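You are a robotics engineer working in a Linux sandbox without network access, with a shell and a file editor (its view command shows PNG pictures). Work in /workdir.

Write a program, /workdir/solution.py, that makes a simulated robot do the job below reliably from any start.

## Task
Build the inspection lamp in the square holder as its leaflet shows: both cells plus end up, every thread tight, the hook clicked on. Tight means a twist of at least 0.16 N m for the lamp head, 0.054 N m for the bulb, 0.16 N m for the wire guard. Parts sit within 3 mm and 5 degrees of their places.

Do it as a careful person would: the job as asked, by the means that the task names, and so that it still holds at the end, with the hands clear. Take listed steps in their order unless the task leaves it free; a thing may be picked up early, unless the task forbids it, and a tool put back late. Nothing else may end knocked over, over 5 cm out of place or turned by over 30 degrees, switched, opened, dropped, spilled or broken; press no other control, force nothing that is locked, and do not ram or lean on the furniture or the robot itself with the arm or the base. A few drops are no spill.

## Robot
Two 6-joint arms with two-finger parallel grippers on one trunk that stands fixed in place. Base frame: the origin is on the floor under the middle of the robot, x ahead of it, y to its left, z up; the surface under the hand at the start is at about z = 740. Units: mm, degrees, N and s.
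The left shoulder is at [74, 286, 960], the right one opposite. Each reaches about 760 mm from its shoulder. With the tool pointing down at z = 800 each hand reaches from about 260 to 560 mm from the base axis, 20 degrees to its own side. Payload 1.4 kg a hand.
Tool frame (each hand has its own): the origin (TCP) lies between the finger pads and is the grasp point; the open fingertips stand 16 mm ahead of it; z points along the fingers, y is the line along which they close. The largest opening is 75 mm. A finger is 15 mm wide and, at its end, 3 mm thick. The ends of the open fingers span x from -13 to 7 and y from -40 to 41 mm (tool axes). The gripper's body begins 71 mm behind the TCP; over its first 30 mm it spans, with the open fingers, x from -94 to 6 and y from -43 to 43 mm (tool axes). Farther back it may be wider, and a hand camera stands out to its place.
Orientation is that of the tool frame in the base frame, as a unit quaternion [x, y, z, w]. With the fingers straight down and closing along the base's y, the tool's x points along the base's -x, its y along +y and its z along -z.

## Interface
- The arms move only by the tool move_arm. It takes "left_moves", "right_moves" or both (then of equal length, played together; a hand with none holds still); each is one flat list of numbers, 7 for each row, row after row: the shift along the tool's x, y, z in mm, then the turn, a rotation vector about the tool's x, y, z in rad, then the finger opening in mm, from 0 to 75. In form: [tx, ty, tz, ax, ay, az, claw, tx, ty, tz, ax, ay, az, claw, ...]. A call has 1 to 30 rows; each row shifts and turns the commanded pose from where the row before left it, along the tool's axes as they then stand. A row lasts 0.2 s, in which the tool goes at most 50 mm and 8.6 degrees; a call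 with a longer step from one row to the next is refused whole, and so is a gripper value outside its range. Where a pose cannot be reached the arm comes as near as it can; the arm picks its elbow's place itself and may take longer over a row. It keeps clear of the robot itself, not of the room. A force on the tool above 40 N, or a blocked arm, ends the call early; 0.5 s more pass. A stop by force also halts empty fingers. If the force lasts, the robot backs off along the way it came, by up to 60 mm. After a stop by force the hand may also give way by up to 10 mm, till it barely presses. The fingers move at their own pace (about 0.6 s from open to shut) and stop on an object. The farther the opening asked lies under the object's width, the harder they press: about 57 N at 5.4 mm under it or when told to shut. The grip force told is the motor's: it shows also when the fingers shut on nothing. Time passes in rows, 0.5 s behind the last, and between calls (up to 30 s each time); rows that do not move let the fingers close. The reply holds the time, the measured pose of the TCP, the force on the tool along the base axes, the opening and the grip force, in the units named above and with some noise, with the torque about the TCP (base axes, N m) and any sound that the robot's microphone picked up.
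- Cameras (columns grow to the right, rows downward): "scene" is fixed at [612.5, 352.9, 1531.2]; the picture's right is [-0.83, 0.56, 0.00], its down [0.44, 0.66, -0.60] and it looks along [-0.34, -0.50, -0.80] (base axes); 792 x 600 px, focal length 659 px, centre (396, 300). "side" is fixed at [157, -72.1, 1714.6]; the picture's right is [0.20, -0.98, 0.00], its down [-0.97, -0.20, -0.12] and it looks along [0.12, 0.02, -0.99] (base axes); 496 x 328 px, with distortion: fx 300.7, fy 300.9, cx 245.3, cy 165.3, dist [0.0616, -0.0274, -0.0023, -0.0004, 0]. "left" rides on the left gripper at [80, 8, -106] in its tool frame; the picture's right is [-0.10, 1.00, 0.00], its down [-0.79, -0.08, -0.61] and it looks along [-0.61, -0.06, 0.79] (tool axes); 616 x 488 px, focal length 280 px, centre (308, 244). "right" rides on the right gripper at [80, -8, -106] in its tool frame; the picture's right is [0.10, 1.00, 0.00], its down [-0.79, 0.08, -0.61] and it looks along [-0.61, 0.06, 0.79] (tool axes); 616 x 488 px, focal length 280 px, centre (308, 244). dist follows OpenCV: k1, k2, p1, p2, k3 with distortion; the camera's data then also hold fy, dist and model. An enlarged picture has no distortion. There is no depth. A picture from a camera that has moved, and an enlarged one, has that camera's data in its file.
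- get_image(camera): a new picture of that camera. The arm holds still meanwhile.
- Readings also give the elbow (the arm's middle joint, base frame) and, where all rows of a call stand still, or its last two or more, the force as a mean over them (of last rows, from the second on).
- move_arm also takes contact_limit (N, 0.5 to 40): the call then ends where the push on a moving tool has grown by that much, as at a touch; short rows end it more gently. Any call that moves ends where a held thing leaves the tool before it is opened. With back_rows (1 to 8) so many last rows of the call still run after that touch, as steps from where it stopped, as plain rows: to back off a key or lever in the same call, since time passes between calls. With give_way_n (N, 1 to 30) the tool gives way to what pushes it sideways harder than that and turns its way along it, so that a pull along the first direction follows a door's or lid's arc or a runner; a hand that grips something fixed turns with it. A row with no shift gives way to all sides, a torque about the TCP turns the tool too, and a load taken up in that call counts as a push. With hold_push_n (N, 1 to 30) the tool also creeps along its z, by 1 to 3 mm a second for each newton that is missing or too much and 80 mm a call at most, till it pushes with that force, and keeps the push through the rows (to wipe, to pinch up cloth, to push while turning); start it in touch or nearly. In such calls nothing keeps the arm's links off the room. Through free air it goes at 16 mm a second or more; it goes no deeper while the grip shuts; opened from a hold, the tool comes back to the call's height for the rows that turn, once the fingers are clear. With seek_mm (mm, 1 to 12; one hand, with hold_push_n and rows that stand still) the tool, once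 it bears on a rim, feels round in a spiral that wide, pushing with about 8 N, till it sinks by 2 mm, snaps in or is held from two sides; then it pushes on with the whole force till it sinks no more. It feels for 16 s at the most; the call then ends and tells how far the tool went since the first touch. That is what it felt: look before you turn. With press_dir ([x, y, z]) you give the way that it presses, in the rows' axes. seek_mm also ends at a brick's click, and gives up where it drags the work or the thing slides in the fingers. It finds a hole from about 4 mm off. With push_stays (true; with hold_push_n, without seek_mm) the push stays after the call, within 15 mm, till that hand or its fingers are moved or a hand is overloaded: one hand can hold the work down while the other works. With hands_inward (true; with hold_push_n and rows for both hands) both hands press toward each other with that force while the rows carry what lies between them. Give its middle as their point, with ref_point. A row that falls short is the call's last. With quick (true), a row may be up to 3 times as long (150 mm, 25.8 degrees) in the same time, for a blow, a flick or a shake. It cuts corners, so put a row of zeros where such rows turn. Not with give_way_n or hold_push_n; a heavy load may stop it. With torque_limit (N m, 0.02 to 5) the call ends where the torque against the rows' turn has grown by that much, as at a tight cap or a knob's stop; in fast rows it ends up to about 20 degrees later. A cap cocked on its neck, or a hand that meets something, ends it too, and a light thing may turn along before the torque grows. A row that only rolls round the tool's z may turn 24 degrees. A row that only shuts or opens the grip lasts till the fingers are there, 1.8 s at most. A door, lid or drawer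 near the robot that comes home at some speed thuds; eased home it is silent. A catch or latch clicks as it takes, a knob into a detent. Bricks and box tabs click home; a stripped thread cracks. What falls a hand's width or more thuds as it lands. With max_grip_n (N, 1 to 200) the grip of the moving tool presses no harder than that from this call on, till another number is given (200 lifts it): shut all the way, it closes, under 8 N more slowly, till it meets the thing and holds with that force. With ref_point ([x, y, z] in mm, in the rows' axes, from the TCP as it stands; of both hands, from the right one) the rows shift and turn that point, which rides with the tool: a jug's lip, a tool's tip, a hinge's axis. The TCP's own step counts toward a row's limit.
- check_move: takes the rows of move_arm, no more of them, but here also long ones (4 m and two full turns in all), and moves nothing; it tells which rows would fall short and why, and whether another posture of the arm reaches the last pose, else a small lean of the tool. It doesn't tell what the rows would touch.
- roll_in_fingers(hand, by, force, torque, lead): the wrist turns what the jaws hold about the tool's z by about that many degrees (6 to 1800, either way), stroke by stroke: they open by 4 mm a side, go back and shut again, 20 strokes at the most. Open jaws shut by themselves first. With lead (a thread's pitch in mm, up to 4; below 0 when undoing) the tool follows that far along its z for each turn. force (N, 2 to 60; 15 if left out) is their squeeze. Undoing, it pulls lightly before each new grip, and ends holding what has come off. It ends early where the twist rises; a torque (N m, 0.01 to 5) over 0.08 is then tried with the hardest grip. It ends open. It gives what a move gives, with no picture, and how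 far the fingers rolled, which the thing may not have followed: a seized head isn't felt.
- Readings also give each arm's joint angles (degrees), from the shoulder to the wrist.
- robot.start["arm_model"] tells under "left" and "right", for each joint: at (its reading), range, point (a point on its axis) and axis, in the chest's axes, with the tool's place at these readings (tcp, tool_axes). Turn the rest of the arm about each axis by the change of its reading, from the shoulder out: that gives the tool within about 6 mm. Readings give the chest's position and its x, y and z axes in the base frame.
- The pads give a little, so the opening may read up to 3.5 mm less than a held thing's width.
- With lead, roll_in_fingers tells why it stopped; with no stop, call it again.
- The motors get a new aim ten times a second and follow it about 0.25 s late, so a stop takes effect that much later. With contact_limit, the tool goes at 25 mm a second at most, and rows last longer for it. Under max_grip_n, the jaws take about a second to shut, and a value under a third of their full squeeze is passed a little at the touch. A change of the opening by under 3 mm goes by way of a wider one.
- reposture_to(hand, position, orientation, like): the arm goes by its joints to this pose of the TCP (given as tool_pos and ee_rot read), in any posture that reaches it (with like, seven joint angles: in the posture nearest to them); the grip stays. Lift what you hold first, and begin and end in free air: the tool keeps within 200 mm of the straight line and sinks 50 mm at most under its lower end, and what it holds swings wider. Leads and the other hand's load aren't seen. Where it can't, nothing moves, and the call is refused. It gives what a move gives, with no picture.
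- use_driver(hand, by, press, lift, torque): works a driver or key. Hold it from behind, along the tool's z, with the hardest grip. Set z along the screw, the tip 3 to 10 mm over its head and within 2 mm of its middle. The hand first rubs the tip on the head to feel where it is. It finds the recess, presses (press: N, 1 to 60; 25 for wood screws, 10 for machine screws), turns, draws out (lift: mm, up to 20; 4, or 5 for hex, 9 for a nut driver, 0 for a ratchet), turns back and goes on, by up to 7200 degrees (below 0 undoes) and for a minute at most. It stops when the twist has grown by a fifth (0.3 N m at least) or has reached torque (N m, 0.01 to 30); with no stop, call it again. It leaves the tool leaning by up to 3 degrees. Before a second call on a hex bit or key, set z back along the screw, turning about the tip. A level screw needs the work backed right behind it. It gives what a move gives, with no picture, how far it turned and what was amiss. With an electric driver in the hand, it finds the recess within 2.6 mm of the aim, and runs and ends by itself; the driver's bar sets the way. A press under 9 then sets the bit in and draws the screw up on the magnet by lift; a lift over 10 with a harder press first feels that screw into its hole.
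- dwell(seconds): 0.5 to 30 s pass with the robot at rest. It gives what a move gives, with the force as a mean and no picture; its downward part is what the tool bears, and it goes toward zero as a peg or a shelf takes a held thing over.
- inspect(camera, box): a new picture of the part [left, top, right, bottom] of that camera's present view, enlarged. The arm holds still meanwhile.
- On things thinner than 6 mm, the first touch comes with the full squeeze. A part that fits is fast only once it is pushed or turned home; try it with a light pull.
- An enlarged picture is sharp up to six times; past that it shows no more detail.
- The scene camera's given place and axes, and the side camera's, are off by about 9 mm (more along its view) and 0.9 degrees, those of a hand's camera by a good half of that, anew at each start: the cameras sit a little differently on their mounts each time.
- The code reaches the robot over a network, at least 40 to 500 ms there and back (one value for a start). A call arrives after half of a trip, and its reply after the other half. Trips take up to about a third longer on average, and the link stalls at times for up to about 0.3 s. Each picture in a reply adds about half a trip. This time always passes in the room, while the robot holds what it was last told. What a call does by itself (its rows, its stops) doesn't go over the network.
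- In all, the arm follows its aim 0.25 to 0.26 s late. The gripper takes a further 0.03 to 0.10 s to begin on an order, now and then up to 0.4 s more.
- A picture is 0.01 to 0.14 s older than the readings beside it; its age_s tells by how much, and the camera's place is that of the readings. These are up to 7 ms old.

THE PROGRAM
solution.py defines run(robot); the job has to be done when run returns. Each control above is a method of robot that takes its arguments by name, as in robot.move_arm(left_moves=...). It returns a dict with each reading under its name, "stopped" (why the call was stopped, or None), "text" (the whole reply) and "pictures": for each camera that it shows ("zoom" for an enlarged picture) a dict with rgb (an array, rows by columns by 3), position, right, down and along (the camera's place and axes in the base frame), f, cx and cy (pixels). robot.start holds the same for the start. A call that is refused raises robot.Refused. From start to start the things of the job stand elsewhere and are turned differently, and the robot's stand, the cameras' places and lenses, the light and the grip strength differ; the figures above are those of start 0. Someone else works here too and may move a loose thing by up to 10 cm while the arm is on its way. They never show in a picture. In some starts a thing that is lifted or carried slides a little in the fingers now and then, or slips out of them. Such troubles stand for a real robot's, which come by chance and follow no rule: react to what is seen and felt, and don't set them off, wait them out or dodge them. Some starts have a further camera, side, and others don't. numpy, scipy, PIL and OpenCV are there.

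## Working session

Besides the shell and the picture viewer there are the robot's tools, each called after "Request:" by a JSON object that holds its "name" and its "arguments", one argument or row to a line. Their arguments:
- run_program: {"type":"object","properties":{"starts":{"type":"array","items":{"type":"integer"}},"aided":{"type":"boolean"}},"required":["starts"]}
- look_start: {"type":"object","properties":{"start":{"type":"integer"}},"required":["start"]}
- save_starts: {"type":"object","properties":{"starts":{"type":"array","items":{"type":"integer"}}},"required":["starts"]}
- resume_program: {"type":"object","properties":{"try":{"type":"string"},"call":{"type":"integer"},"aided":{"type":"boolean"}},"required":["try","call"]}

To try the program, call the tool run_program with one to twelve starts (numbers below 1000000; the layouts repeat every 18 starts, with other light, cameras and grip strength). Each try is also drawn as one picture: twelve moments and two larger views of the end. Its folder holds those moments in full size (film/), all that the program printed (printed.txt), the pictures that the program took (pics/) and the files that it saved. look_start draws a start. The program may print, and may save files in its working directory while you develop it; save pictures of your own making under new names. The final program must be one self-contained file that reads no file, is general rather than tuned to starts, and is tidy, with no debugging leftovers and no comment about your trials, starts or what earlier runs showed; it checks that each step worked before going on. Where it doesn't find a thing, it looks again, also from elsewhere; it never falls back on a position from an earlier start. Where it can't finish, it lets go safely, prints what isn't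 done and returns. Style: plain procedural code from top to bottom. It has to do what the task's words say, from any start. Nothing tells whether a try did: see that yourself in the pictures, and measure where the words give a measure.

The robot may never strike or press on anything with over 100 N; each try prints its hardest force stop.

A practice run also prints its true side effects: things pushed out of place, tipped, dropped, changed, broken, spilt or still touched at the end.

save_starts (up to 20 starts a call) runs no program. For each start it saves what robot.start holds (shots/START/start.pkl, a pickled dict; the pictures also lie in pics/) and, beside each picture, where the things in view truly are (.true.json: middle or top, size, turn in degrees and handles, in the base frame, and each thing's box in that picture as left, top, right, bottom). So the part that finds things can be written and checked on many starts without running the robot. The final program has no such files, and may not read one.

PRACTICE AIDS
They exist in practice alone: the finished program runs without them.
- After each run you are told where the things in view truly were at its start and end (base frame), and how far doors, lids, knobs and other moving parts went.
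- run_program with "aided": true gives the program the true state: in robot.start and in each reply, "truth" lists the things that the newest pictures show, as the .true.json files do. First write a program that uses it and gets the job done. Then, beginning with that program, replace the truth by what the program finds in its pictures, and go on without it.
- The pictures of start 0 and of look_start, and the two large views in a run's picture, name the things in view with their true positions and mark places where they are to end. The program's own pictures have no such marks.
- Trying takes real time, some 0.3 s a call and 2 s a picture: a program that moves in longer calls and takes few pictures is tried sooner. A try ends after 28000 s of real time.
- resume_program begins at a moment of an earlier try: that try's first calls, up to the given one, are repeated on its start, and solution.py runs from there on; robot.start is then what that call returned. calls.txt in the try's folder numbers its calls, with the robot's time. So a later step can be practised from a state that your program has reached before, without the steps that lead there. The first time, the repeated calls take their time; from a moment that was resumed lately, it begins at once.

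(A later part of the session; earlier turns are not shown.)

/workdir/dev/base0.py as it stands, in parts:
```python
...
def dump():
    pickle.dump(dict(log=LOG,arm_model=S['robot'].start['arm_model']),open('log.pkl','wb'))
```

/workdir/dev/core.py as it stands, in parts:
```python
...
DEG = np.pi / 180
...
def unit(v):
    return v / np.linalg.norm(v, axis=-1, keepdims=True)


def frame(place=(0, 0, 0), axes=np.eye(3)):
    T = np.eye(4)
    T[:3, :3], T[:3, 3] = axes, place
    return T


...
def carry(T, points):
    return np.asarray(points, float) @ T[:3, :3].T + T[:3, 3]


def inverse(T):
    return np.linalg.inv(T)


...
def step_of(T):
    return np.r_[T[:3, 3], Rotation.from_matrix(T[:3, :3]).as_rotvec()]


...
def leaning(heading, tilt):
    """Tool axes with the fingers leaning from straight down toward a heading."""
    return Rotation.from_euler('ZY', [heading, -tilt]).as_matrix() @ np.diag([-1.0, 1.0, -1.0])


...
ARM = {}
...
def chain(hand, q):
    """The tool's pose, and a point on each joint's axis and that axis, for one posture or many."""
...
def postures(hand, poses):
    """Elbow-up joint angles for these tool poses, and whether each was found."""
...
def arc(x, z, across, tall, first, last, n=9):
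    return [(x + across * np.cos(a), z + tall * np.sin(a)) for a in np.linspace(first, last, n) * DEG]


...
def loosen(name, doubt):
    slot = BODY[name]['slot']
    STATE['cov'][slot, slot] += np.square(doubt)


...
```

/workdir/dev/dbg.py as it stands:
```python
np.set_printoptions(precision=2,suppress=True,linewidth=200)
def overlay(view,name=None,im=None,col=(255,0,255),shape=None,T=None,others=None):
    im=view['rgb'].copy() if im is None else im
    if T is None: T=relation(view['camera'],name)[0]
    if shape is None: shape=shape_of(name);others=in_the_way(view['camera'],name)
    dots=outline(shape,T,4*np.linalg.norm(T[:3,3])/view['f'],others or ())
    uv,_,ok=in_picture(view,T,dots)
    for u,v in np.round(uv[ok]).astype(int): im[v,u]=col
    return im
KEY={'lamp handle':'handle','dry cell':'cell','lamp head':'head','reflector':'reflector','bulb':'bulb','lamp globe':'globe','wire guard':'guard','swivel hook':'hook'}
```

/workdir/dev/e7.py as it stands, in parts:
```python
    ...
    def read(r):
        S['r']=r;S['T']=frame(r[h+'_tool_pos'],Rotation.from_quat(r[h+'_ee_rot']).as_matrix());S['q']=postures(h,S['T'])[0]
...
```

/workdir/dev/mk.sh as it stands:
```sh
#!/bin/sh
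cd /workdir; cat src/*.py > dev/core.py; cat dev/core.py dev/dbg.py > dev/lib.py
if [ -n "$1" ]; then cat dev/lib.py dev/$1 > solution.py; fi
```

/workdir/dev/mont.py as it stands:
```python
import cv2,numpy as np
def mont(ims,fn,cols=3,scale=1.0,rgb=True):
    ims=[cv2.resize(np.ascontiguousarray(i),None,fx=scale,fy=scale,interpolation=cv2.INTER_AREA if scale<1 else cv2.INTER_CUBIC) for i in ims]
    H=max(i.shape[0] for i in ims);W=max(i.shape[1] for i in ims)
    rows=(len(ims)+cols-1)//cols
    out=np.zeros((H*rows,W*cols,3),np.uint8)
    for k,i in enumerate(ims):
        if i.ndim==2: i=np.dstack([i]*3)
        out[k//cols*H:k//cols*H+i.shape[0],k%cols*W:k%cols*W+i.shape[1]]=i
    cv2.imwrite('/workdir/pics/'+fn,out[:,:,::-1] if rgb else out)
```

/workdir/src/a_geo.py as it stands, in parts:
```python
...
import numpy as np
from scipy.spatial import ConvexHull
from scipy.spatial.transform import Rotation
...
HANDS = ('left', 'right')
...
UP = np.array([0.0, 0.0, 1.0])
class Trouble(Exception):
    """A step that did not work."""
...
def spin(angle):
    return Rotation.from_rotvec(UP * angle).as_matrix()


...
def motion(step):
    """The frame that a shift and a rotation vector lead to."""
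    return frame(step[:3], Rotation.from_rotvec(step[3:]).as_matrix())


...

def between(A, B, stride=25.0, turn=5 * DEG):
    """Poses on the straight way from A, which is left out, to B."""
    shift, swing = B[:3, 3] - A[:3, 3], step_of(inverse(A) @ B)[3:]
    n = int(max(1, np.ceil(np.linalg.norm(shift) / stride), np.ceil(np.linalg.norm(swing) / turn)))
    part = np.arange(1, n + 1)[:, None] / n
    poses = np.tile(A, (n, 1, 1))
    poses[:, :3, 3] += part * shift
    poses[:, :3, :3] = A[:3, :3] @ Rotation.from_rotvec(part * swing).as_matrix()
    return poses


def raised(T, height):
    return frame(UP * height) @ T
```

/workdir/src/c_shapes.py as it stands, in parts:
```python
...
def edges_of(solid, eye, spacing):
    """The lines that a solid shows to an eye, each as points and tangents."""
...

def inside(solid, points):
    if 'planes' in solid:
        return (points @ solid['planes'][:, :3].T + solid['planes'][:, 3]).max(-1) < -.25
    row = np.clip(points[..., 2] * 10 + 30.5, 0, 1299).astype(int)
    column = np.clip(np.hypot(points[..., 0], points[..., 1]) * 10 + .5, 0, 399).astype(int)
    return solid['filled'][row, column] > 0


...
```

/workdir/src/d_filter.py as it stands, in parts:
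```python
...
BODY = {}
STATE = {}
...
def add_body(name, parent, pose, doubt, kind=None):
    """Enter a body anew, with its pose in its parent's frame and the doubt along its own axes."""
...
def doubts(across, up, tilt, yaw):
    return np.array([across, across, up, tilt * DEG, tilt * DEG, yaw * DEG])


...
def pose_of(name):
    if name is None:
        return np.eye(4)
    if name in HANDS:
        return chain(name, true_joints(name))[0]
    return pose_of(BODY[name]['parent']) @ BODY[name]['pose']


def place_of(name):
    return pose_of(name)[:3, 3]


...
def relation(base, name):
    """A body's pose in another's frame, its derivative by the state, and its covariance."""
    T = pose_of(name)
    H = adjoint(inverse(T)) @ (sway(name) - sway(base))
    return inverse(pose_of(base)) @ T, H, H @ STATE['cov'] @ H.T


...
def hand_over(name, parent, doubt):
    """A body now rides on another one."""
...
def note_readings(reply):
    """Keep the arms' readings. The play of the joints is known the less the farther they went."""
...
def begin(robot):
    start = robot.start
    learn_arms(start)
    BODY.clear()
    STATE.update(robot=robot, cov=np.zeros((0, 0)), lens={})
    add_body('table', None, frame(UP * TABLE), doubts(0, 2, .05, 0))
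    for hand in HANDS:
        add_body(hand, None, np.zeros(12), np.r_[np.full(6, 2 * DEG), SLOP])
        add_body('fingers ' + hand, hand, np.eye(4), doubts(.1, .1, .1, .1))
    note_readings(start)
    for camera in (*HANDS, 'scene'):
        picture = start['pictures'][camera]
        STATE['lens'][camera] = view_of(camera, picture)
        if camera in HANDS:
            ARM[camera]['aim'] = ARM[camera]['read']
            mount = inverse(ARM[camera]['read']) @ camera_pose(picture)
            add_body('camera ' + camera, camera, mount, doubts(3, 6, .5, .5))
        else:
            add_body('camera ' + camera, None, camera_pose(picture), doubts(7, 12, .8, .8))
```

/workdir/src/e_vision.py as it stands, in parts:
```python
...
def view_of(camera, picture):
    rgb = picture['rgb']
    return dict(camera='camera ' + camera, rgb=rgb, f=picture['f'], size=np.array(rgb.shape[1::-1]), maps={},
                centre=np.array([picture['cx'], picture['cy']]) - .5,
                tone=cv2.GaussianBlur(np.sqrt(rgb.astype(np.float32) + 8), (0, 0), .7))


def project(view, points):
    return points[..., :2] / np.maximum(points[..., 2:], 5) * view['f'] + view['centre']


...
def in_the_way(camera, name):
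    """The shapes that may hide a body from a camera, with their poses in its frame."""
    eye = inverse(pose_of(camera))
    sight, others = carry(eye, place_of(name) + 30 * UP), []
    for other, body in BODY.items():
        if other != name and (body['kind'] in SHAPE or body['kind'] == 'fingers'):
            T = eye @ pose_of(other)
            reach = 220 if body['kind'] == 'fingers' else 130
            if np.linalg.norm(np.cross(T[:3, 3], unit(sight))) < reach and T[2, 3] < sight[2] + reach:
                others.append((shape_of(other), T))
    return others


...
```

```bash
cd /workdir/src && python3 - <<'EOF'
import re
s=open('c_shapes.py').read()
s=re.sub(r"FINGER_RIM = .*\n","FINGER_RIM = [(7, 20.6, -42), (7, 15.6, -30), (7, 7.7, -11.3), (7, 6.3, -4), (7, 4.5, 6), (6.5, 2.84, 16.9),\n              (6.5, 0, 15.8), (-3.6, 0, 16), (-9.3, 0, 10.5), (-21.8, .25, -4.5), (-36, 1.4, -20)]\n",s)
open('c_shapes.py','w').write(s)
s=open('d_filter.py').read()
s=s.replace("doubts(3, 6, .5, .5)","doubts(3.2, 7, .35, .35)").replace("doubts(7, 12, .8, .8)","doubts(6, 12, .65, .65)")
open('d_filter.py','w').write(s)
EOF
cd ../dev; cat > e8.py <<'EOF'
def run(robot):
    begin(robot);h='right'
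    def ask(T):
        A=ARM[h]['read'];V=T.copy();V[:3,3]=(360,T[1,3],950)
        W=V.copy();W[2,3]=T[2,3]
        r=robot.check_move(right_moves=[float(x) for a,b in((A,V),(V,W),(W,T)) for x in [*step_of(inverse(a)@b),50]])
        return r['text']
    print(ask(frame((360,-200,800),leaning(0,.3))))
    for y,head,tilt,z in((-150,0,0,757),(-150,0,20,757),(-150,0,35,757),(-150,0,35,800),(-150,0,35,850),(-150,0,35,900),(-150,0,0,850),(-150,0,0,900),(-150,45,35,757),(-50,60,20,757),(-50,30,20,757),(0,80,20,757),(-300,0,20,757)):
        lo,hi=60,360;last=''
        for i in range(6):
            x=(lo+hi)/2;t=ask(frame((x,y,z),leaning(head*DEG,tilt*DEG)))
            if 'short' in t and 'would fall' in t: lo=x;last=t
            else: hi=x
        T=frame((hi,y,z),leaning(head*DEG,tilt*DEG))
        print(y,head,tilt,z,'->',round(hi),'cam',carry(T,(104,-8,-137)).round(),'J5',carry(T,(-44,0,-185)).round(),(postures(h,T)[0]/DEG).round(),last[35:95])
EOF
./mk.sh e8.py
```

```text
(no output)
```

Request:
{"name": "run_program", "arguments": {
  "starts": [15]
}}

```text
start 15: the program ran to its end; ended at 4 s after 79 calls; force stops 0; side effects: none; picture: runs/011_start15/film.png
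truly, at the start (base frame, mm): lamp handle middle [551.0, 5.0, 794.0], turned 76.0 degrees; dry cell middle [585.0, 99.0, 765.0], turned -141.0 degrees; dry cell middle [486.0, 78.0, 765.0], turned 158.0 degrees; reflector middle [380.0, -173.0, 748.0], turned -45.0 degrees; lamp globe middle [494.0, -212.0, 774.0], turned 38.0 degrees; lamp head middle [372.0, 173.0, 758.0], turned 0.0 degrees; bulb middle [365.0, -2.0, 765.0], turned -30.0 degrees; wire guard middle [583.0, -214.0, 783.0], turned -162.0 degrees; swivel hook middle [535.0, -115.0, 767.0], turned 99.0 degrees; black thumb nut middle [465.0, 469.0, 876.0], turned -90.0 degrees; gearbox cover middle [465.0, 530.0, 858.0], turned -90.0 degrees; red scrap tray middle [365.0, 350.0, 752.0], turned -87.0 degrees; yellow banana plug middle [541.0, -379.0, 747.0], turned 90.0 degrees; yellow patch lead middle [395.0, -457.0, 743.0]; stripped gear middle [515.0, 365.0, 754.0], turned -90.0 degrees; yellow banana plug middle [541.0, -535.0, 747.0], turned 90.0 degrees
truly, at the end (base frame, mm): lamp handle middle [551.0, 5.0, 794.0], turned 76.0 degrees; dry cell middle [585.0, 99.0, 765.0], turned -141.0 degrees; dry cell middle [486.0, 78.0, 765.0], turned 158.0 degrees; reflector middle [380.0, -173.0, 748.0], turned -45.0 degrees; lamp globe middle [494.0, -212.0, 774.0], turned 38.0 degrees; lamp head middle [372.0, 173.0, 758.0], turned 0.0 degrees; bulb middle [365.0, -2.0, 765.0], turned -30.0 degrees; wire guard middle [583.0, -214.0, 783.0], turned -162.0 degrees; swivel hook middle [535.0, -115.0, 767.0], turned 99.0 degrees; black thumb nut middle [465.0, 469.0, 876.0], turned -90.0 degrees; gearbox cover middle [465.0, 530.0, 858.0], turned -90.0 degrees; red scrap tray middle [365.0,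 350.0, 752.0], turned -87.0 degrees; yellow banana plug middle [541.0, -379.0, 747.0], turned 90.0 degrees; yellow patch lead middle [395.0, -457.0, 743.0]; stripped gear middle [515.0, 365.0, 754.0], turned -90.0 degrees; yellow banana plug middle [541.0, -535.0, 747.0], turned 90.0 degrees
every row is in reach
-150 0 0 757 -> 172 cam [  68. -158.  894.] J5 [ 216. -150.  942.] [ 44.  15. 148.  17.  90.  44.] (row 3: the arm would meet the robot's body; short by 3.0 mm
-150 0 20 757 -> 304 cam [ 159. -158.  850.] J5 [ 282. -150.  946.] [ 33.  20. 140.   3. 101.  32.] (row 3: the arm would meet the robot's body; short by 4.0 mm
-150 0 35 757 -> 318 cam [ 154. -158.  810.] J5 [ 248. -150.  934.] [ 37.  18. 150. -17. 110.  32.] (row 3: the arm would meet the robot's body; short by 4.0 mm
-150 0 35 800 -> 318 cam [ 154. -158.  853.] J5 [ 248. -150.  977.] [ 37.   7. 147.  -4. 110.  32.] (row 3: the arm would meet the robot's body; short by 4.0 mm
-150 0 35 850 -> 177 cam [  13. -158.  903.] J5 [ 107. -150. 1027.] [ 69. -22. 155.  33. 122.  65.] (row 3: the arm would meet the robot's body; short by 5.0 mm
-150 0 35 900 -> 65 cam [ -99. -158.  953.] J5 [  -5. -150. 1077.] [110. -18. 140.  72. 123. 114.] 
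-150 0 0 850 -> 172 cam [  68. -158.  987.] J5 [ 216. -150. 1035.] [ 44.  -4. 139.  44.  90.  44.] (row 3: the arm would meet the robot's body; short by 3.0 mm
-150 0 0 900 -> 65 cam [ -39. -158. 1037.] J5 [ 109. -150. 1085.] [ 72. -24. 142.  62.  90.  72.] 
-150 45 35 757 -> 271 cam [ 161. -271.  810.] J5 [ 221. -200.  934.] [ 33.  12. 162. -29.  83. -10.] (row 3: the arm would meet the robot's body; short by 7.0 mm
-50 60 20 757 -> 233 cam [ 168. -179.  850.] J5 [222. -69. 946.] [ 55.  22. 137.   1.  88.  -5.] (row 3: the arm would meet the robot's body; short by 4.0 mm
-50 30 20 757 -> 280 cam [ 159. -129.  850.] J5 [261. -61. 946.] [ 49.  27. 129.   6.  97.  18.] (row 3: the arm would meet the robot's body; short by 8.0 mm
0 80 20 757 -> 233 cam [ 216. -144.  850.] J5 [230. -22. 946.] [ 59.  29. 125.   7.  83. -20.] (row 3: the arm would meet the robot's body; short by 6.0 mm
-300 0 20 757 -> 304 cam [ 159. -308.  850.] J5 [ 282. -300.  946.] [ -0.  13. 151.  -4.  90.  -0.] (row 3: the arm would meet the robot's body; short by 4.0 mm
```

```bash
cd /workdir/src && sed -i 's/^from scipy.spatial import ConvexHull/from scipy.sparse.csgraph import dijkstra\nfrom scipy.spatial import ConvexHull/' a_geo.py && cat > g_plan.py <<'EOF'

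# ---------------------------------------------------------------- planning

# Radius and height of the upright cylinder that holds each thing.
SIZE = dict(holder=(58, 29), stand=(35, 21), handle=(25, 109), cell=(13, 50), head=(26, 36), reflector=(16, 16),
            bulb=(13, 51), globe=(19, 69), guard=(28, 87), hook=(14, 55))
# How high over its foot the fingertips take a part, its width there, and the squeeze.
GRIP = dict(handle=(70, 36.8, 25), cell=(35, 26.1, 20), head=(4, 51.4, 25), reflector=(6, 32.1, 10),
            bulb=(25, 24.9, 10), globe=(28, 37.9, 10), guard=(2.5, 55, 20), hook=(3, 23.6, 40))
TIP, PAD = np.array([7.0, 0.0, 16.0]), np.array([-1.0, 0.0, 7.0])
SHELF = (152, 890)


def kind_of(name):
    return BODY[name]['kind']


def opening_for(name):
    return min(75, GRIP[kind_of(name)][1] + 24)


def grip_pose(name, foot, heading, tilt):
    """The tool's pose for holding an upright part whose foot is at this place."""
    axes = leaning(heading, tilt)
    return frame(foot + UP * (GRIP[kind_of(name)][0] + axes[2] @ (PAD - TIP)) - axes @ PAD, axes)


def backed(T, distance):
    return T @ frame(-distance * UP)


def held_by(hand):
    return next((name for name, body in BODY.items() if body['parent'] == hand and body['kind'] in SIZE), None)


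def hand_balls(opening, load=None):
    """Balls that cover the hand and its load, in the tool's frame: x, y, z and radius."""
    finger = [(4, 1.5, 13, 3), (-6, 1.5, 13, 3), (1, 3, -6, 6), (-18, 3, -6, 6), (-3, 7, -30, 10), (-33, 7, -30, 10),
              (-7, 14, -58, 14), (-40, 14, -58, 14), (-75, 14, -62, 14)]
    balls = [(x, side * (y + opening / 2), z, r) for x, y, z, r in finger for side in (-1, 1)]
    balls += [(x, y, -78, 18) for x in (-10, -42, -74) for y in (-27, 0, 27)]
    balls += [(-44, 0, -120, 32), (-44, 0, -178, 62), (15, 0, -122, 14), (45, 0, -122, 14), (88, 0, -121, 27)]
    if load:
        radius, height = SIZE[kind_of(load)]
        ring = [(x, y, z) for x, y in arc(0, 0, radius - 3, radius - 3, 0, 315, 8) for z in (3, height / 2)]
        balls += [(*point, 4) for point in carry(BODY[load]['pose'], ring)]
    return np.array(balls)


def obstacles(skip=()):
    """The things that stand about, as x, y, radius and top."""
    rows = [(*place_of(name)[:2], SIZE[body['kind']][0], place_of(name)[2] + SIZE[body['kind']][1])
            for name, body in BODY.items() if body['kind'] in SIZE and body['parent'] not in HANDS and name not in skip]
    return np.array(rows + [(0, 0, 100, 2000)])


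def gap(out, above):
    return np.where((out > 0) & (above > 0), np.hypot(out, above), np.maximum(out, above))


def room(hand, poses, balls, things):
    """For each pose, the least distance to the things and the robot's shelf, and the joints' least reserve."""
    q, found = postures(hand, poses)
    q = q - BODY[hand]['pose'][:6]
    reserve = np.minimum(q - ARM[hand]['range'][:, 0], ARM[hand]['range'][:, 1] - q).min(-1) / DEG
    reserve = np.where(found, np.minimum(reserve, q[..., 2] / DEG - 15), -99)
    free = np.inf
    for T, cylinders in ((poses, things), (chain(hand, q)[0], things[-1:])):
        x, y, z = np.moveaxis(T[..., :3, :3] @ balls[:, :3].T + T[..., :3, 3:], -2, 0)
        out = np.hypot(x[..., None] - cylinders[:, 0], y[..., None] - cylinders[:, 1]) - cylinders[:, 2]
        gaps = np.minimum(gap(out, z[..., None] - cylinders[:, 3]).min(-1), gap(x - SHELF[0], z - SHELF[1]))
        free = np.minimum(free, (gaps - balls[:, 3]).min(-1))
    return free, reserve


def outward(hand, place):
    out = place - ARM[hand]['points'][0]
    return np.arctan2(out[1], out[0])


def ease(hand, poses, balls, things):
    """A mark for each row of poses: under 0 where it cannot be done, 1 where there is room to spare."""
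    free, reserve = room(hand, np.array(poses), balls, things)
    return np.minimum(np.minimum((free - 3) / 20, (reserve - 2) / 8), 1).min(-1)


def route(hand, goal, opening, skip=()):
    """Poses along a short way to the goal that keeps clear of everything."""
    start = pose_of(hand)
    balls, things = hand_balls(opening, held_by(hand)), obstacles(skip)
    stops = [start, goal] + [raised(T, up) for T in (start, goal) for up in (30, 70, 120, 180)]
    stops += [raised(backed(T, back), up) for T in (start, goal) for back, up in ((50, 0), (100, 0), (100, 60))]
    facing = np.arctan2(goal[0, 1], -goal[1, 1]) * -1 + np.pi
    for bearing in np.arange(-30, 80, 20) * DEG * np.sign(-ARM[hand]['points'][0, 1]):
        for out, height in ((290, 960), (380, 900), (380, 1020), (460, 930), (460, 1010)):
            place = ARM[hand]['points'][0] * (1, 1, 0) + spin(bearing) @ (out, 0, height)
            stops.append(frame(place, spin(bearing - facing) @ goal[:3, :3]))
    free, reserve = room(hand, np.array(stops), balls, things)
    least_free, least_reserve = min(8, free[:2].min() - 2), min(2, reserve[:2].min() - 1)
    cost = np.array([[np.linalg.norm((A - B)[:3] * (60, 60, 60, 1)) + 10 for A in stops] for B in stops])
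    cost[:, (free < least_free) | (reserve < least_reserve)] = np.inf
    legs = {}
    while reserve[1] > 0:
        length, before = dijkstra(cost, indices=0, return_predecessors=True)
        if np.isinf(length[1]):
            break
        way = [1]
        while way[0]:
            way.insert(0, before[way[0]])
        untried = [leg for leg in zip(way, way[1:]) if leg not in legs]
        if not untried:
            return np.concatenate([legs[leg] for leg in zip(way, way[1:])])
        for i, j in untried:
            legs[i, j] = between(stops[i], stops[j], 20)
            leg_free, leg_reserve = room(hand, legs[i, j], balls, things)
            blocked = leg_free.min() < least_free or leg_reserve.min() < least_reserve
            cost[i, j] += np.inf if blocked else 4 * np.maximum(0, 35 - leg_free).sum()
    raise Trouble(f'no clear way for the {hand} hand')


def plan_transfer(name, foot, hover, skip, sweep=0, yaw=None):
    """The hand, tilt and the two headings that best take a part from where it is to this place."""
    source, options = pose_of(name), []
    swings = np.arange(-90, 91, 10) * DEG
    at_source, at_goal = obstacles([name, BODY[name]['parent']]), obstacles([name, *skip])
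    balls = hand_balls(opening_for(name))
    for hand in HANDS:
        for tilt in np.arange(35 if kind_of(name) == 'guard' else 10, 46, 5) * DEG:
            picks, puts = outward(hand, source[:3, 3]) + swings, outward(hand, foot) + swings
            takes = [grip_pose(name, source[:3, 3], heading, tilt) for heading in picks]
            gives = [grip_pose(name, foot, heading, tilt) for heading in puts]
            take = ease(hand, [[T, backed(T, 30), backed(T, 60), raised(T, 25)] for T in takes], balls, at_source)
            give = ease(hand, [[T, raised(T, hover), backed(T, 50)] for T in gives], balls, at_goal)
            for _ in range(sweep):
                give = np.minimum(give, np.r_[-1, give[:-1]])
            turn = np.arctan2(source[1, 0], source[0, 0])
            if kind_of(name) == 'hook':
                take = np.minimum(take, 2 * np.abs(np.cos(picks - turn)) - .6)
            mark = np.minimum.outer(take, give)
            if yaw is not None:
                amiss = (turn + puts - picks[:, None] - yaw + 45 * DEG) % (90 * DEG) - 45 * DEG
                mark = np.where(np.abs(amiss) <= 5.01 * DEG, mark, -1)
            merit = mark + .1 * (take[:, None] + give) - .1 * swings[:, None] ** 2 \
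                - .2 * (swings - sweep * 5 * DEG) ** 2 - abs(tilt / DEG - 25) / 200 - .15 * (hand != STATE.get('busy'))
            i, j = np.unravel_index(np.where(mark > 0, merit, -9).argmax(), mark.shape)
            if mark[i, j] > 0:
                options.append((merit[i, j], hand, tilt, picks[i], puts[j]))
    return max(options)[1:] if options else None

EOF
sed -i 's/    facing = np.arctan2(goal\[0, 1\], -goal\[1, 1\]) \* -1 + np.pi/    facing = heading_of(goal)/' g_plan.py
python3 - <<'EOF'
s=open('a_geo.py').read()
s=s.replace('''def between(A''','''def heading_of(T):
    return np.arctan2(-T[0, 1], T[1, 1])


def between(A''')
open('a_geo.py','w').write(s)
EOF
cat > h_move.py <<'EOF'

# ---------------------------------------------------------------- moving and looking

FRICTION = np.array([.17, .4, -.35, .37, .25, .2]) * DEG


def play(hand, poses, opening=None, shake=0, **options):
    """Run the tool through these true poses. Shaking the joints keeps their friction from holding them back."""
    arm = ARM[hand]
    arm['told'] = arm['told'] if opening is None else opening
    q = postures(hand, np.array(poses))[0] - BODY[hand]['pose'].reshape(2, 6).sum(0)
    q += np.outer(shake * (-1) ** np.arange(len(q)), FRICTION)
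    aims = chain(hand, q)[0]
    for first in range(0, len(aims), 30):
        rows = []
        for aim in aims[first:first + 30]:
            rows += [*step_of(inverse(arm['aim']) @ aim).tolist(), float(arm['told'])]
            arm['aim'] = aim
        reply = STATE['robot'].move_arm(**{hand + '_moves': rows}, **options)
        note_readings(reply)
        if reply['stopped'] or 'out of reach' in reply['text']:
            arm['aim'] = arm['read']
            raise Trouble(f"the {hand} arm stopped: {reply['stopped'] or 'out of reach'}")
    return reply


def aimed(hand):
    """The true pose that the hand was last sent to."""
    return chain(hand, postures(hand, ARM[hand]['aim'])[0] + BODY[hand]['pose'].reshape(2, 6).sum(0))[0]


def glide(hand, goal, opening=None, stride=8, **options):
    return play(hand, between(aimed(hand), goal, stride), opening, **options)


def settle(hand, goal, shake=2.2, trust=1.0):
    """Go the last bit to the goal, making up for how far the arm rests from its aim."""
    arm = ARM[hand]
    arm['aim'] = arm['aim'] @ motion(trust * step_of(inverse(arm['aim']) @ arm['read']))
    way = between(aimed(hand), goal, 5, 2 * DEG)
    play(hand, [*way] + [goal] * 12, shake=np.r_[np.zeros(len(way)), np.linspace(shake, 0, 12)])


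def travel(hand, goal, opening=None, skip=()):
    ARM[hand]['aim'] = ARM[hand]['read']
    width = GRIP[kind_of(held_by(hand))][1] if held_by(hand) else max(opening or 0, ARM[hand]['opening'])
    play(hand, [*route(hand, goal, width, skip), goal], opening)


def grip(hand, opening, force=200):
    return play(hand, [aimed(hand)], opening, max_grip_n=force)


def snap(camera, points=None, margin=0):
    """A picture of a camera's whole view, or enlarged to these points; None if they lie outside it."""
    robot, lens = STATE['robot'], STATE['lens'][camera]
    if points is None:
        return view_of(camera, robot.get_image(camera=camera)['pictures'][camera])
    seen = carry(inverse(pose_of('camera ' + camera)), points)
    uv = project(lens, seen)
    pad = margin * lens['f'] / max(seen[:, 2].mean(), 50)
    low, high = np.maximum(uv.min(0) - pad, 0), np.minimum(uv.max(0) + pad, lens['size'])
    if (high - low < 8).any():
        return None
    half = lens['size'] / 2 * np.clip(((high - low) / lens['size']).max(), 1 / 6, 1)
    middle = np.clip((low + high) / 2, half, lens['size'] - half)
    box = np.r_[middle - half, middle + half].round().astype(int).tolist()
    return view_of(camera, robot.inspect(camera=camera, box=box)['pictures']['zoom'])


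def bounds(name, low=0, high=999):
    """Points round a body, or round its stretch between two heights."""
    radius, height = SIZE[kind_of(name)]
    return carry(pose_of(name), [(x, y, z) for x, y in arc(0, 0, radius, radius, 0, 315, 8)
                                 for z in (max(low, 0), min(high, height))])


def look(camera, names, points=None):
    """Measure these bodies in one enlarged picture. Gives the share of each outline that fits."""
    points = np.vstack([bounds(name) for name in names]) if points is None else points
    doubt = max(np.sqrt(relation('camera ' + camera, name)[2][:2, :2].trace()) for name in names)
    view = snap(camera, points, 3 + 2 * doubt)
    return [measure(view, name) if view else 0 for name in names]

EOF
sed -i "s/            ARM\[camera\]\['aim'\] = ARM\[camera\]\['read'\]/            ARM[camera].update(aim=ARM[camera]['read'], told=75)/" d_filter.py
cd ../dev; cat >> dbg.py <<'EOF'
import pickle,os,sys,time
DEV=dict(calls=0,pic=0,verbose=1)
class Spy:
    def __init__(s,r): s.r=r;s.start=r.start;s.Refused=r.Refused
    def __getattr__(s,n):
        def f(**k):
            r=getattr(s.r,n)(**k);DEV['calls']+=1;DEV['last']=r
            if r.get('truth'): DEV['truth']=r['truth']
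            if 'time_s' in r: DEV['t']=r['time_s']
            snd=[l for l in r['text'].split('\n') if not l.startswith(('left_','right_','chest','time_s','left joints','right joints','truth'))]
            if n not in('inspect','get_image') and snd and any(snd): say('  text:',' | '.join(snd)[:300])
            return r
        return f
def say(*a): print(f"[{DEV['calls']}]",*a)
_measure=measure
def measure(view,name,*a,**k):
    before=relation(view['camera'],name)[0];pre=pickle.dumps(BODY);r=_measure(view,name,*a,**k)
    if 'n' not in view: DEV['pic']+=1;view['n']=DEV['calls'];view['dbg']=view['rgb'].copy();view['log']=[]
    after=relation(view['camera'],name)[0]
    d=step_of(inverse(before)@after)*[1,1,1,57.3,57.3,57.3]
    if DEV['verbose']: say('   see',view['camera'][7:],name,'%.2f'%r,'moved',d.round(1))
    overlay(view,name,view['dbg'],(255,0,255) if r>=.35 else (255,255,0))
    view['log'].append((name,r,pre))
    if DEV.get('save',1):
        cv2.imwrite('v%04d.jpg'%view['n'],view['dbg'][:,:,::-1],[1,92])
    return r
_snap=snap
def snap(camera,*a,**k):
    view=_snap(camera,*a,**k)
    if view is not None and DEV.get('save',1):
        pickle.dump(dict(png=cv2.imencode('.png',view['rgb'])[1],f=view['f'],centre=view['centre'],camera=camera,BODY=BODY,ARM=ARM,cov=STATE['cov'].astype(np.float64),truth=DEV.get('truth')),open('s%04d.pkl'%DEV['calls'],'wb'))
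    return view
def keep(tag):
    say('CHECKPOINT',tag)
    pickle.dump((BODY,ARM,{k:v for k,v in STATE.items() if k!='robot'},DEV['calls']),open('ck_%s.pkl'%tag,'wb'))
def restore(robot,run,tag):
    b,a,s,c=pickle.load(open(f'/workdir/runs/{run}/ck_{tag}.pkl','rb'));BODY.update(b);ARM.update(a);STATE.update(s,robot=Spy(robot));DEV['calls']=c
def load_view(fn):
    d=pickle.load(open(fn,'rb'));BODY.clear();BODY.update(d['BODY']);ARM.update(d['ARM']);STATE['cov']=d['cov'];DEV['truth']=d['truth']
    return view_of(d['camera'],dict(rgb=cv2.imdecode(d['png'],1),f=d['f'],cx=d['centre'][0]+.5,cy=d['centre'][1]+.5))
def true_of(*names):
    return [(KEY[t['name']],t['centre'],t['foot_top_z'],t.get('tilt'),t['yaw']) for t in DEV['truth'] if KEY.get(t['name']) in names]
def from_truth(robot):
    n=0
    for t in robot.start['truth']:
        k=KEY.get(t['name'])
        if k:
            if k=='cell': n+=1
            add_body(k if k!='cell' else f'cell {n}','table',frame([*t['centre'][:2],t['foot_top_z'][0]-740],spin(t['yaw']*DEG)),doubts(1,.1,.1,2 if k in('handle','guard','hook') else 0))
        if t['name']=='red scrap tray':
            add_body('holder','table',frame([t['centre'][0]+100,t['centre'][1]-358,0]),doubts(3,.1,.1,1))
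            add_body('stand','table',frame([t['centre'][0]-5,t['centre'][1]-448,0]),doubts(5,.1,.1,1))
EOF
cat > p1.py <<'EOF'
def park_pose(hand):
    s=1 if hand=='left' else -1
    return frame((290,s*450,980),leaning(s*30*DEG,10*DEG))
def on_table(): return [n for n,b in BODY.items() if b['parent']=='table']
def survey(hand):
    s=1 if hand=='left' else -1
    hx,hy,_=place_of('holder')
    for dx,dy,z,dh,t in((-60,s*130,960,-10,15),(20,s*20,940,25,30)):
        p=np.array([hx+dx,hy+dy,z]);travel(hand,frame(p,leaning(outward(hand,p)+s*dh*DEG,t*DEG)))
        v=snap(hand)
        for n in sorted(on_table(),key=lambda n:n not in('holder','handle','head')): measure(v,n,.45)
def run(robot):
    begin(Spy(robot));from_truth(robot);DEV['verbose']=0
    for h in HANDS:
        v=snap(h,carry(pose_of(h),[(7,-55,-30),(7,55,-30),(7,0,16),(-30,0,-20)]),12);print(h,measure(v,'fingers '+h))
    for h in HANDS: travel(h,park_pose(h))
    v=snap('scene');print([(n,round(measure(v,n,.45),2)) for n in on_table()])
    for h in HANDS:
        survey(h);travel(h,park_pose(h))
        print(h,BODY[h]['pose'][:6]/DEG,np.sqrt(STATE['cov'].diagonal()[BODY[h]['slot'][:6]])/DEG)
    for n in on_table(): print(n,place_of(n))
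    keep('survey')
    DEV['verbose']=1
    name='handle';foot=place_of('holder')+UP*4.7
    t0=time.time();plan=plan_transfer(name,foot,40,['holder'],yaw=0);print(plan[0],np.array(plan[1:])/DEG,time.time()-t0)
    hand,tilt,pick,put=plan
    for back in(60,0):
        G=backed(grip_pose(name,place_of(name),pick,tilt),back)
        travel(hand,G,opening_for(name)) if back else glide(hand,G)
        look(hand,[name])
    settle(hand,grip_pose(name,place_of(name),pick,tilt));look(hand,[name])
    print('in tool',relation(hand,name)[0][:3,3],(inverse(grip_pose(name,place_of(name),pick,tilt))@pose_of(hand))[:3,3])
    r=grip(hand,0,GRIP['handle'][2]);print(r['text'])
    hand_over(name,hand,doubts(1.5,1,2,3));look(hand,[name]);glide(hand,raised(aimed(hand),25));look(hand,[name]);print(true_of('handle'),place_of(name))
    keep('lifted')
EOF
./mk.sh p1.py
```

```text
(no output)
```

Request:
{"name": "run_program", "arguments": {
  "starts": [10],
  "aided": true
}}

```text
start 10: the program ran to its end; ended at 58 s after 25 calls; force stops 0; side effects: il handle is still touched; picture: runs/012_start10/film.png
truly, at the start (base frame, mm): lamp handle middle [372.0, 10.0, 794.0], turned 3.0 degrees; dry cell middle [521.0, 170.0, 765.0], turned -137.0 degrees; dry cell middle [357.0, 134.0, 765.0], turned 157.0 degrees; reflector middle [294.0, -150.0, 748.0], turned -80.0 degrees; lamp globe middle [510.0, 62.0, 774.0], turned 15.0 degrees; lamp head middle [607.0, 127.0, 758.0], turned 136.0 degrees; bulb middle [456.0, -112.0, 765.0], turned -26.0 degrees; wire guard middle [532.0, -189.0, 783.0], turned -6.0 degrees; swivel hook middle [394.0, 61.0, 767.0], turned 3.0 degrees; red scrap tray middle [365.0, 350.0, 752.0], turned -87.0 degrees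; black thumb nut middle [465.0, 469.0, 876.0], turned -90.0 degrees; stripped gear middle [515.0, 365.0, 754.0], turned -90.0 degrees; yellow banana plug middle [541.0, -379.0, 747.0], turned 90.0 degrees; yellow patch lead middle [395.0, -457.0, 743.0]; gearbox cover middle [465.0, 530.0, 858.0], turned -90.0 degrees
truly, at the end (base frame, mm): lamp handle middle [369.0, 6.0, 812.0], turned 3.0 degrees; dry cell middle [521.0, 170.0, 765.0], turned -137.0 degrees; dry cell middle [357.0, 134.0, 765.0], turned 157.0 degrees; reflector middle [294.0, -150.0, 748.0], turned -80.0 degrees; lamp globe middle [510.0, 62.0, 774.0], turned 15.0 degrees; lamp head middle [607.0, 127.0, 758.0], turned 136.0 degrees; bulb middle [456.0, -112.0, 765.0], turned -26.0 degrees; wire guard middle [532.0, -189.0, 783.0], turned -6.0 degrees; swivel hook middle [394.0, 61.0, 767.0], turned 3.0 degrees; black thumb nut middle [465.0, 469.0, 876.0], turned -90.0 degrees; gearbox cover middle [465.0, 530.0, 858.0], turned -90.0 degrees; red scrap tray middle [365.0, 350.0, 752.0], turned -87.0 degrees; stripped gear middle [515.0, 365.0, 754.0], turned -90.0 degrees; lamp leaflet middle [775.0, 56.0, 873.0], turned -89.0 degrees; yellow banana plug middle [541.0, -379.0, 747.0], turned 90.0 degrees
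left 0.9513039661668451
right 0.9603920672371333
[('handle', np.float64(0.86)), ('cell 1', np.float64(0.76)), ('cell 2', np.float64(0.74)), ('reflector', np.float64(0.7)), ('globe', np.float64(0.57)), ('head', np.float64(0.8)), ('bulb', np.float64(0.91)), ('guard', np.float64(0.79)), ('hook', np.float64(0.94)), ('holder', np.float64(0.78)), ('stand', np.float64(0.96))]
left [-1.2   1.64 -1.84  2.45 -0.97 -1.45] [0.15 0.24 0.54 0.51 0.27 0.27]
right [-0.37 -0.23  0.41  0.12  0.1   0.89] [0.15 0.23 0.5  0.48 0.26 0.27]
handle [371.64  10.33 738.99]
cell 1 [520.66 171.13 738.69]
cell 2 [356.66 134.76 738.72]
reflector [ 293.09 -149.44  738.76]
globe [510.22  61.7  738.76]
head [607.35 127.75 738.81]
bulb [ 456.61 -112.84  738.8 ]
guard [ 532.76 -189.81  738.93]
hook [393.72  60.31 738.71]
holder [464.89 -10.07 738.74]
stand [ 359.84 -100.56  738.82]
[15] CHECKPOINT survey
right [25.   34.89 35.61] 0.35872602462768555
[17]    see right handle 0.75 moved [ 1.3  0.6  0.1  0.2 -0.1 -0.2]
[19]    see right handle 0.75 moved [ 1.7 -1.6  0.7  0.  -0.1 -0.3]
[21]    see right handle 0.73 moved [-0.3  0.6  0.5  0.1  0.   0.1]
in tool [34.92  1.07 78.52] [-1.08 -0.86  2.2 ]
time_s: 56.4
left_tool_pos: [293.5, 445.7, 978.4]
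left_ee_rot: [-0.261, 0.959, 0.036, 0.107]
left_contact_force: [-0.6, -0.8, 0.2]
left_mean force: [-0.57, -0.54, -0.21]
left_torque: [0.02, -0.01, 0.0]
left_gripper_width: 75.0
left_gripper_force: 0.1
left_joint angles: [-31.4, -1.7, 0.0, 105.8, 62.9, 90.6, -0.9]
left_elbow: [70.0, 305.9, 1224.0]
right_tool_pos: [371.1, 11.4, 825.9]
right_ee_rot: [-0.304, 0.926, 0.067, 0.212]
right_contact_force: [-0.1, 0.0, 2.1]
right_mean force: [0.28, 0.51, 0.05]
right_torque: [-0.04, 0.05, 0.03]
right_gripper_width: 36.5
right_gripper_force: 21.7
right_joint angles: [45.9, 31.2, 0.0, 102.0, 21.4, 94.4, 8.6]
right_elbow: [169.1, -187.2, 1186.0]
right joints allow a turn about the tool's z of: [110.0, -130.0]
chest position: [-0.0, 0.0, 960.1]
chest axes: [[1.0, 0.0, 0.0], [0.0, 1.0, 0.0], [0.0, 0.0, 1.0]]
[23]    see right handle 0.71 moved [-0.4  0.2  0.   0.2 -0.   0.1]
[25]    see right handle 0.71 moved [ 0.   0.   0.   0.  -0.   0.1]
[('handle', [369.0, 6.0, 812.0], [757.0, 867.0], 1, 3.0)] [368.77   4.92 758.42]
[25] CHECKPOINT lifted
```

```bash
cd /workdir/dev; cat > m.py <<'EOF'
#!/usr/bin/env python3
# m.py run n1 n2 ... : montage of overlays
import sys,glob,cv2
from mont import mont
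run=glob.glob('/workdir/runs/'+sys.argv[1]+'*')[0]
ims=[]
for n in sys.argv[2:]:
    im=cv2.imread(f'{run}/v{int(n):04d}.jpg');im=cv2.resize(im,(616,488),interpolation=cv2.INTER_AREA);cv2.putText(im,n,(5,20),0,.7,(255,255,255),2);ims.append(im)
c=1 if len(ims)==1 else 2 if len(ims)<=4 else 3 if len(ims)<=9 else 4
mont(ims,'a.png',c,{1:1,2:.9,3:.7,4:.55}[c],rgb=False)
EOF
ls ../runs/012_start10; python3 m.py 012 5 7 12 17 21 25
```

```text
calls.txt
ck_lifted.pkl
ck_survey.pkl
film
film.png
pics
printed.txt
s0001.pkl
s0002.pkl
s0005.pkl
s0007.pkl
s0009.pkl
s0012.pkl
s0014.pkl
s0017.pkl
s0019.pkl
s0021.pkl
s0023.pkl
s0025.pkl
solution.py
v0001.jpg
v0002.jpg
v0005.jpg
v0007.jpg
v0009.jpg
v0012.jpg
v0014.jpg
v0017.jpg
v0019.jpg
v0021.jpg
v0023.jpg
v0025.jpg
```

View /workdir/pics/a.png

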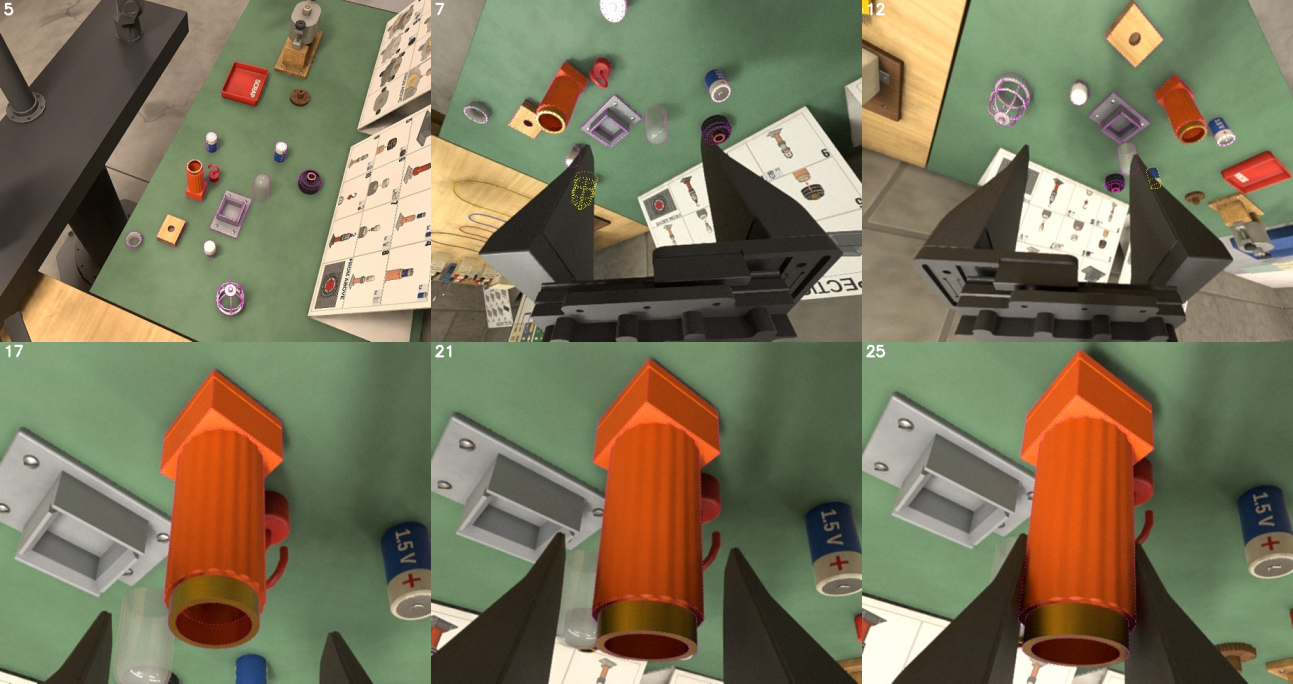

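```bash
cd /workdir/src && python3 - <<'EOF'
s=open('c_shapes.py').read()
i=s.index('def inside(');
s=s[:i]+'''def hides(solid, points, eye):
    """Which points a solid hides from the eye."""
    if 'planes' in solid:
        a, b = (p @ solid['planes'][:, :3].T + solid['planes'][:, 3] + .25 for p in (points, eye))
        crossing = a / (a - b + 1e-9)
        return np.where(a > b, crossing, 0).max(1, initial=0) < np.where(a < b, crossing, 1).min(1, initial=1)
    (_, low), (radius, high) = solid['section'].min(0), solid['section'].max(0)
    ray, reach = unit(eye - points), np.hypot(radius, (high - low) / 2)
    nearest = ((UP * (low + high) / 2 - points) * ray).sum(1)
    steps = np.maximum(nearest[:, None] + np.arange(-reach, reach, .7), 0)
    x, y, z = np.moveaxis(points[:, None] + ray[:, None] * steps[..., None], -1, 0)
    row, column = np.clip(z * 10 + 30.5, 0, 1299), np.minimum(np.hypot(x, y) * 10 + .5, 399)
    return solid['filled'][row.astype(int), column.astype(int)].any(1)


def outline(shape, T, spacing, others=()):
    """The edge points that a camera sees of a shape at T: place, tangent, line number and doubt."""
    eye = inverse(T)[:3, 3]
    lines = [(*line, solid['rough']) for solid in shape for line in edges_of(solid, eye, spacing)]
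    dots = np.vstack([np.c_[p, t, np.tile((k, rough), (len(p), 1))] for k, (p, t, rough) in enumerate(lines)])
    for solids, U in [(shape, T), *others]:
        back = inverse(U)
        for solid in solids:
            if 'path' not in solid:
                dots = dots[~hides(solid, carry(back @ T, dots[:, :3]), back[:3, 3])]
    return dots

'''
open('c_shapes.py','w').write(s)
s=open('e_vision.py').read()
s=s.replace('''            reach = 220 if body['kind'] == 'fingers' else 130
''','''            reach = 220 if body['kind'] == 'fingers' else 140
''')
open('e_vision.py','w').write(s)
EOF
cd ../dev; python3 - <<'EOF'
s=open('p1.py').read()
open('pp.py','w').write(s[:s.index('def run')]+'''
def setup(robot):
    begin(Spy(robot));from_truth(robot);DEV['verbose']=0
    for h in HANDS:
        v=snap(h,carry(pose_of(h),[(7,-55,-30),(7,55,-30),(7,0,16),(-30,0,-20)]),12);print(h,measure(v,'fingers '+h))
    for h in HANDS: travel(h,park_pose(h))
    v=snap('scene');print([(n,round(measure(v,n,.45),2)) for n in on_table()])
    for h in HANDS:
        survey(h);travel(h,park_pose(h))
    keep('survey');DEV['verbose']=1
def lamp(): return [n for n in BODY if n=='holder' or (BODY[n]['kind'] in SIZE and BODY[n]['parent'] not in ('table',*HANDS))]
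def use(hand):
    if STATE.get('busy') not in(None,hand): travel(STATE['busy'],park_pose(STATE['busy']),75)
    STATE['busy']=hand
def pick(hand,name,heading,tilt):
    use(hand)
    travel(hand,backed(grip_pose(name,place_of(name),heading,tilt),60),opening_for(name));look(hand,[name])
    ARM[hand]['aim']=ARM[hand]['read']
    glide(hand,grip_pose(name,place_of(name)+UP*4,heading,tilt));look(hand,[name])
    for k in range(3):
        settle(hand,grip_pose(name,place_of(name),heading,tilt));e=place_of(hand)-grip_pose(name,place_of(name),heading,tilt)[:3,3]
        say('grip miss',e)
        if np.abs(e).max()<1: break
    r=grip(hand,0,GRIP[kind_of(name)][2]);say('gripped',ARM[hand]['opening'],r[hand+'_gripper_force'])
    hand_over(name,hand,doubts(1.5,1,2,3 if name in('handle','guard','hook') else 0));glide(hand,raised(aimed(hand),25));look(hand,[name])
def over(hand,name,base,height,heading):
    B=pose_of(base);held=BODY[name]['pose']
    if name=='handle':
        a=step_of(inverse(B)@pose_of(name))[5]+heading-heading_of(pose_of(hand));a=round(a/(90*DEG))*90*DEG
        return B@frame(UP*height,spin(a))@inverse(held)
    T=B@frame(UP*height)@inverse(held)
    return B@frame(UP*height,spin(heading-heading_of(T)))@inverse(held)
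def rel(base,name):
    T,_,C=relation(base,name);R=T[:3,:3]
    return 'at %s tilt %s sd %s'%(T[:3,3].round(2),(R[:2,2]/DEG).round(1),np.sqrt((R@C[:3,:3]@R.T).diagonal()).round(2))
def both(hand,name,base,mouth,scene=True,seen=None):
    pts=np.r_[bounds(name,0,60),bounds(base,mouth-25,mouth)]
    names=[name]+(seen or [base])
    look(hand,names,pts);say('hand ',rel(base,name))
    if scene: look('scene',names,pts);say('scene',rel(base,name))
def line_up(hand,name,base,mouth,height,heading,tol=.5,seen=None):
    both(hand,name,base,mouth,seen=seen)
    for k in range(6):
        settle(hand,over(hand,name,base,height,heading))
        if k==0: both(hand,name,base,mouth,seen=seen)
        T=relation(base,name)[0];say('settled',rel(base,name))
        if np.hypot(*T[:2,3])<tol: break
def lower(hand,name,base,heights,heading):
    for z in heights:
        r=play(hand,between(aimed(hand),over(hand,name,base,z,heading),1));say('down to',z,rel(base,name)[:48],r[hand+'_contact_force'])
def release(hand,name,base,z,doubt):
    grip(hand,opening_for(name))
    T=relation(base,name)[0]
    add_body(name,base,frame(UP*z,spin(step_of(T)[5])),doubt)
def bring(name,base,mouth,seat,top=None,sweep=0):
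    top=top or mouth
    plan=plan_transfer(name,carry(pose_of(base),UP*seat),top-seat+20,lamp(),sweep,0 if name=='handle' else None);say(name,plan[0],np.array(plan[1:])/DEG)
    hand,tilt,hp,heading=plan
    pick(hand,name,hp,tilt)
    travel(hand,over(hand,name,base,top+15,heading));loosen(name,doubts(1,1,1,0))
    return hand,heading
''')
EOF
cat > q2.py <<'EOF'
def run(robot):
    setup(robot)
    hand,heading=bring('handle','holder',28.7,4.7)
    line_up(hand,'handle','holder',28.7,34,heading,1)
    lower(hand,'handle','holder',(28,22,16,10,5,2,-1),heading)
    both(hand,'handle','holder',28.7)
    release(hand,'handle','holder',4.7,doubts(.5,.3,.3,1.5));look(hand,['handle']);say(rel('holder','handle'),true_of('handle'))
    glide(hand,backed(aimed(hand),60))
    keep('handle')
    for name in('cell 1','cell 2'):
        hand,heading=bring(name,'handle',108.6,78)
        line_up(hand,name,'handle',108.6,113,heading)
        lower(hand,name,'handle',(110,107,104,100,95,85,77),heading)
        loosen('handle',doubts(.3,.1,1,0));both(hand,name,'handle',108.6)
        release(hand,name,'handle',5 if name=='cell 1' else 55,doubts(.3,3,.3,0));look(hand,['handle']);say(true_of('cell','handle'))
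        glide(hand,backed(aimed(hand),60))
        keep(name[-1])
    hand,heading=bring('head','handle',108.6,99,sweep=6)
    line_up(hand,'head','handle',108.6,113,heading)
    keep('headhover')
    lower(hand,'head','handle',(110,107,104,101,98),heading)
    loosen('handle',doubts(.3,.1,1,0));both(hand,'head','handle',108.6);say(true_of('head','cell'))
    keep('headon')
EOF
cat > mk.sh <<'EOF'
#!/bin/sh
cd /workdir; cat src/*.py > dev/core.py; cat dev/core.py dev/dbg.py > dev/lib.py
if [ -n "$1" ]; then cd dev; cat lib.py "$@" > ../solution.py; fi
EOF
cat >> dbg.py <<'EOF'
_print=print
def print(*a,**k):
    with open('log.txt','a') as f: _print(*a,**k,file=f)
    if DEV.get('echo',1): _print(*a,**k)
EOF
sed -i "s/^def setup(robot):/DEV['echo']=0\ndef setup(robot):/" pp.py
./mk.sh pp.py q2.py
```

```text
(no output)
```

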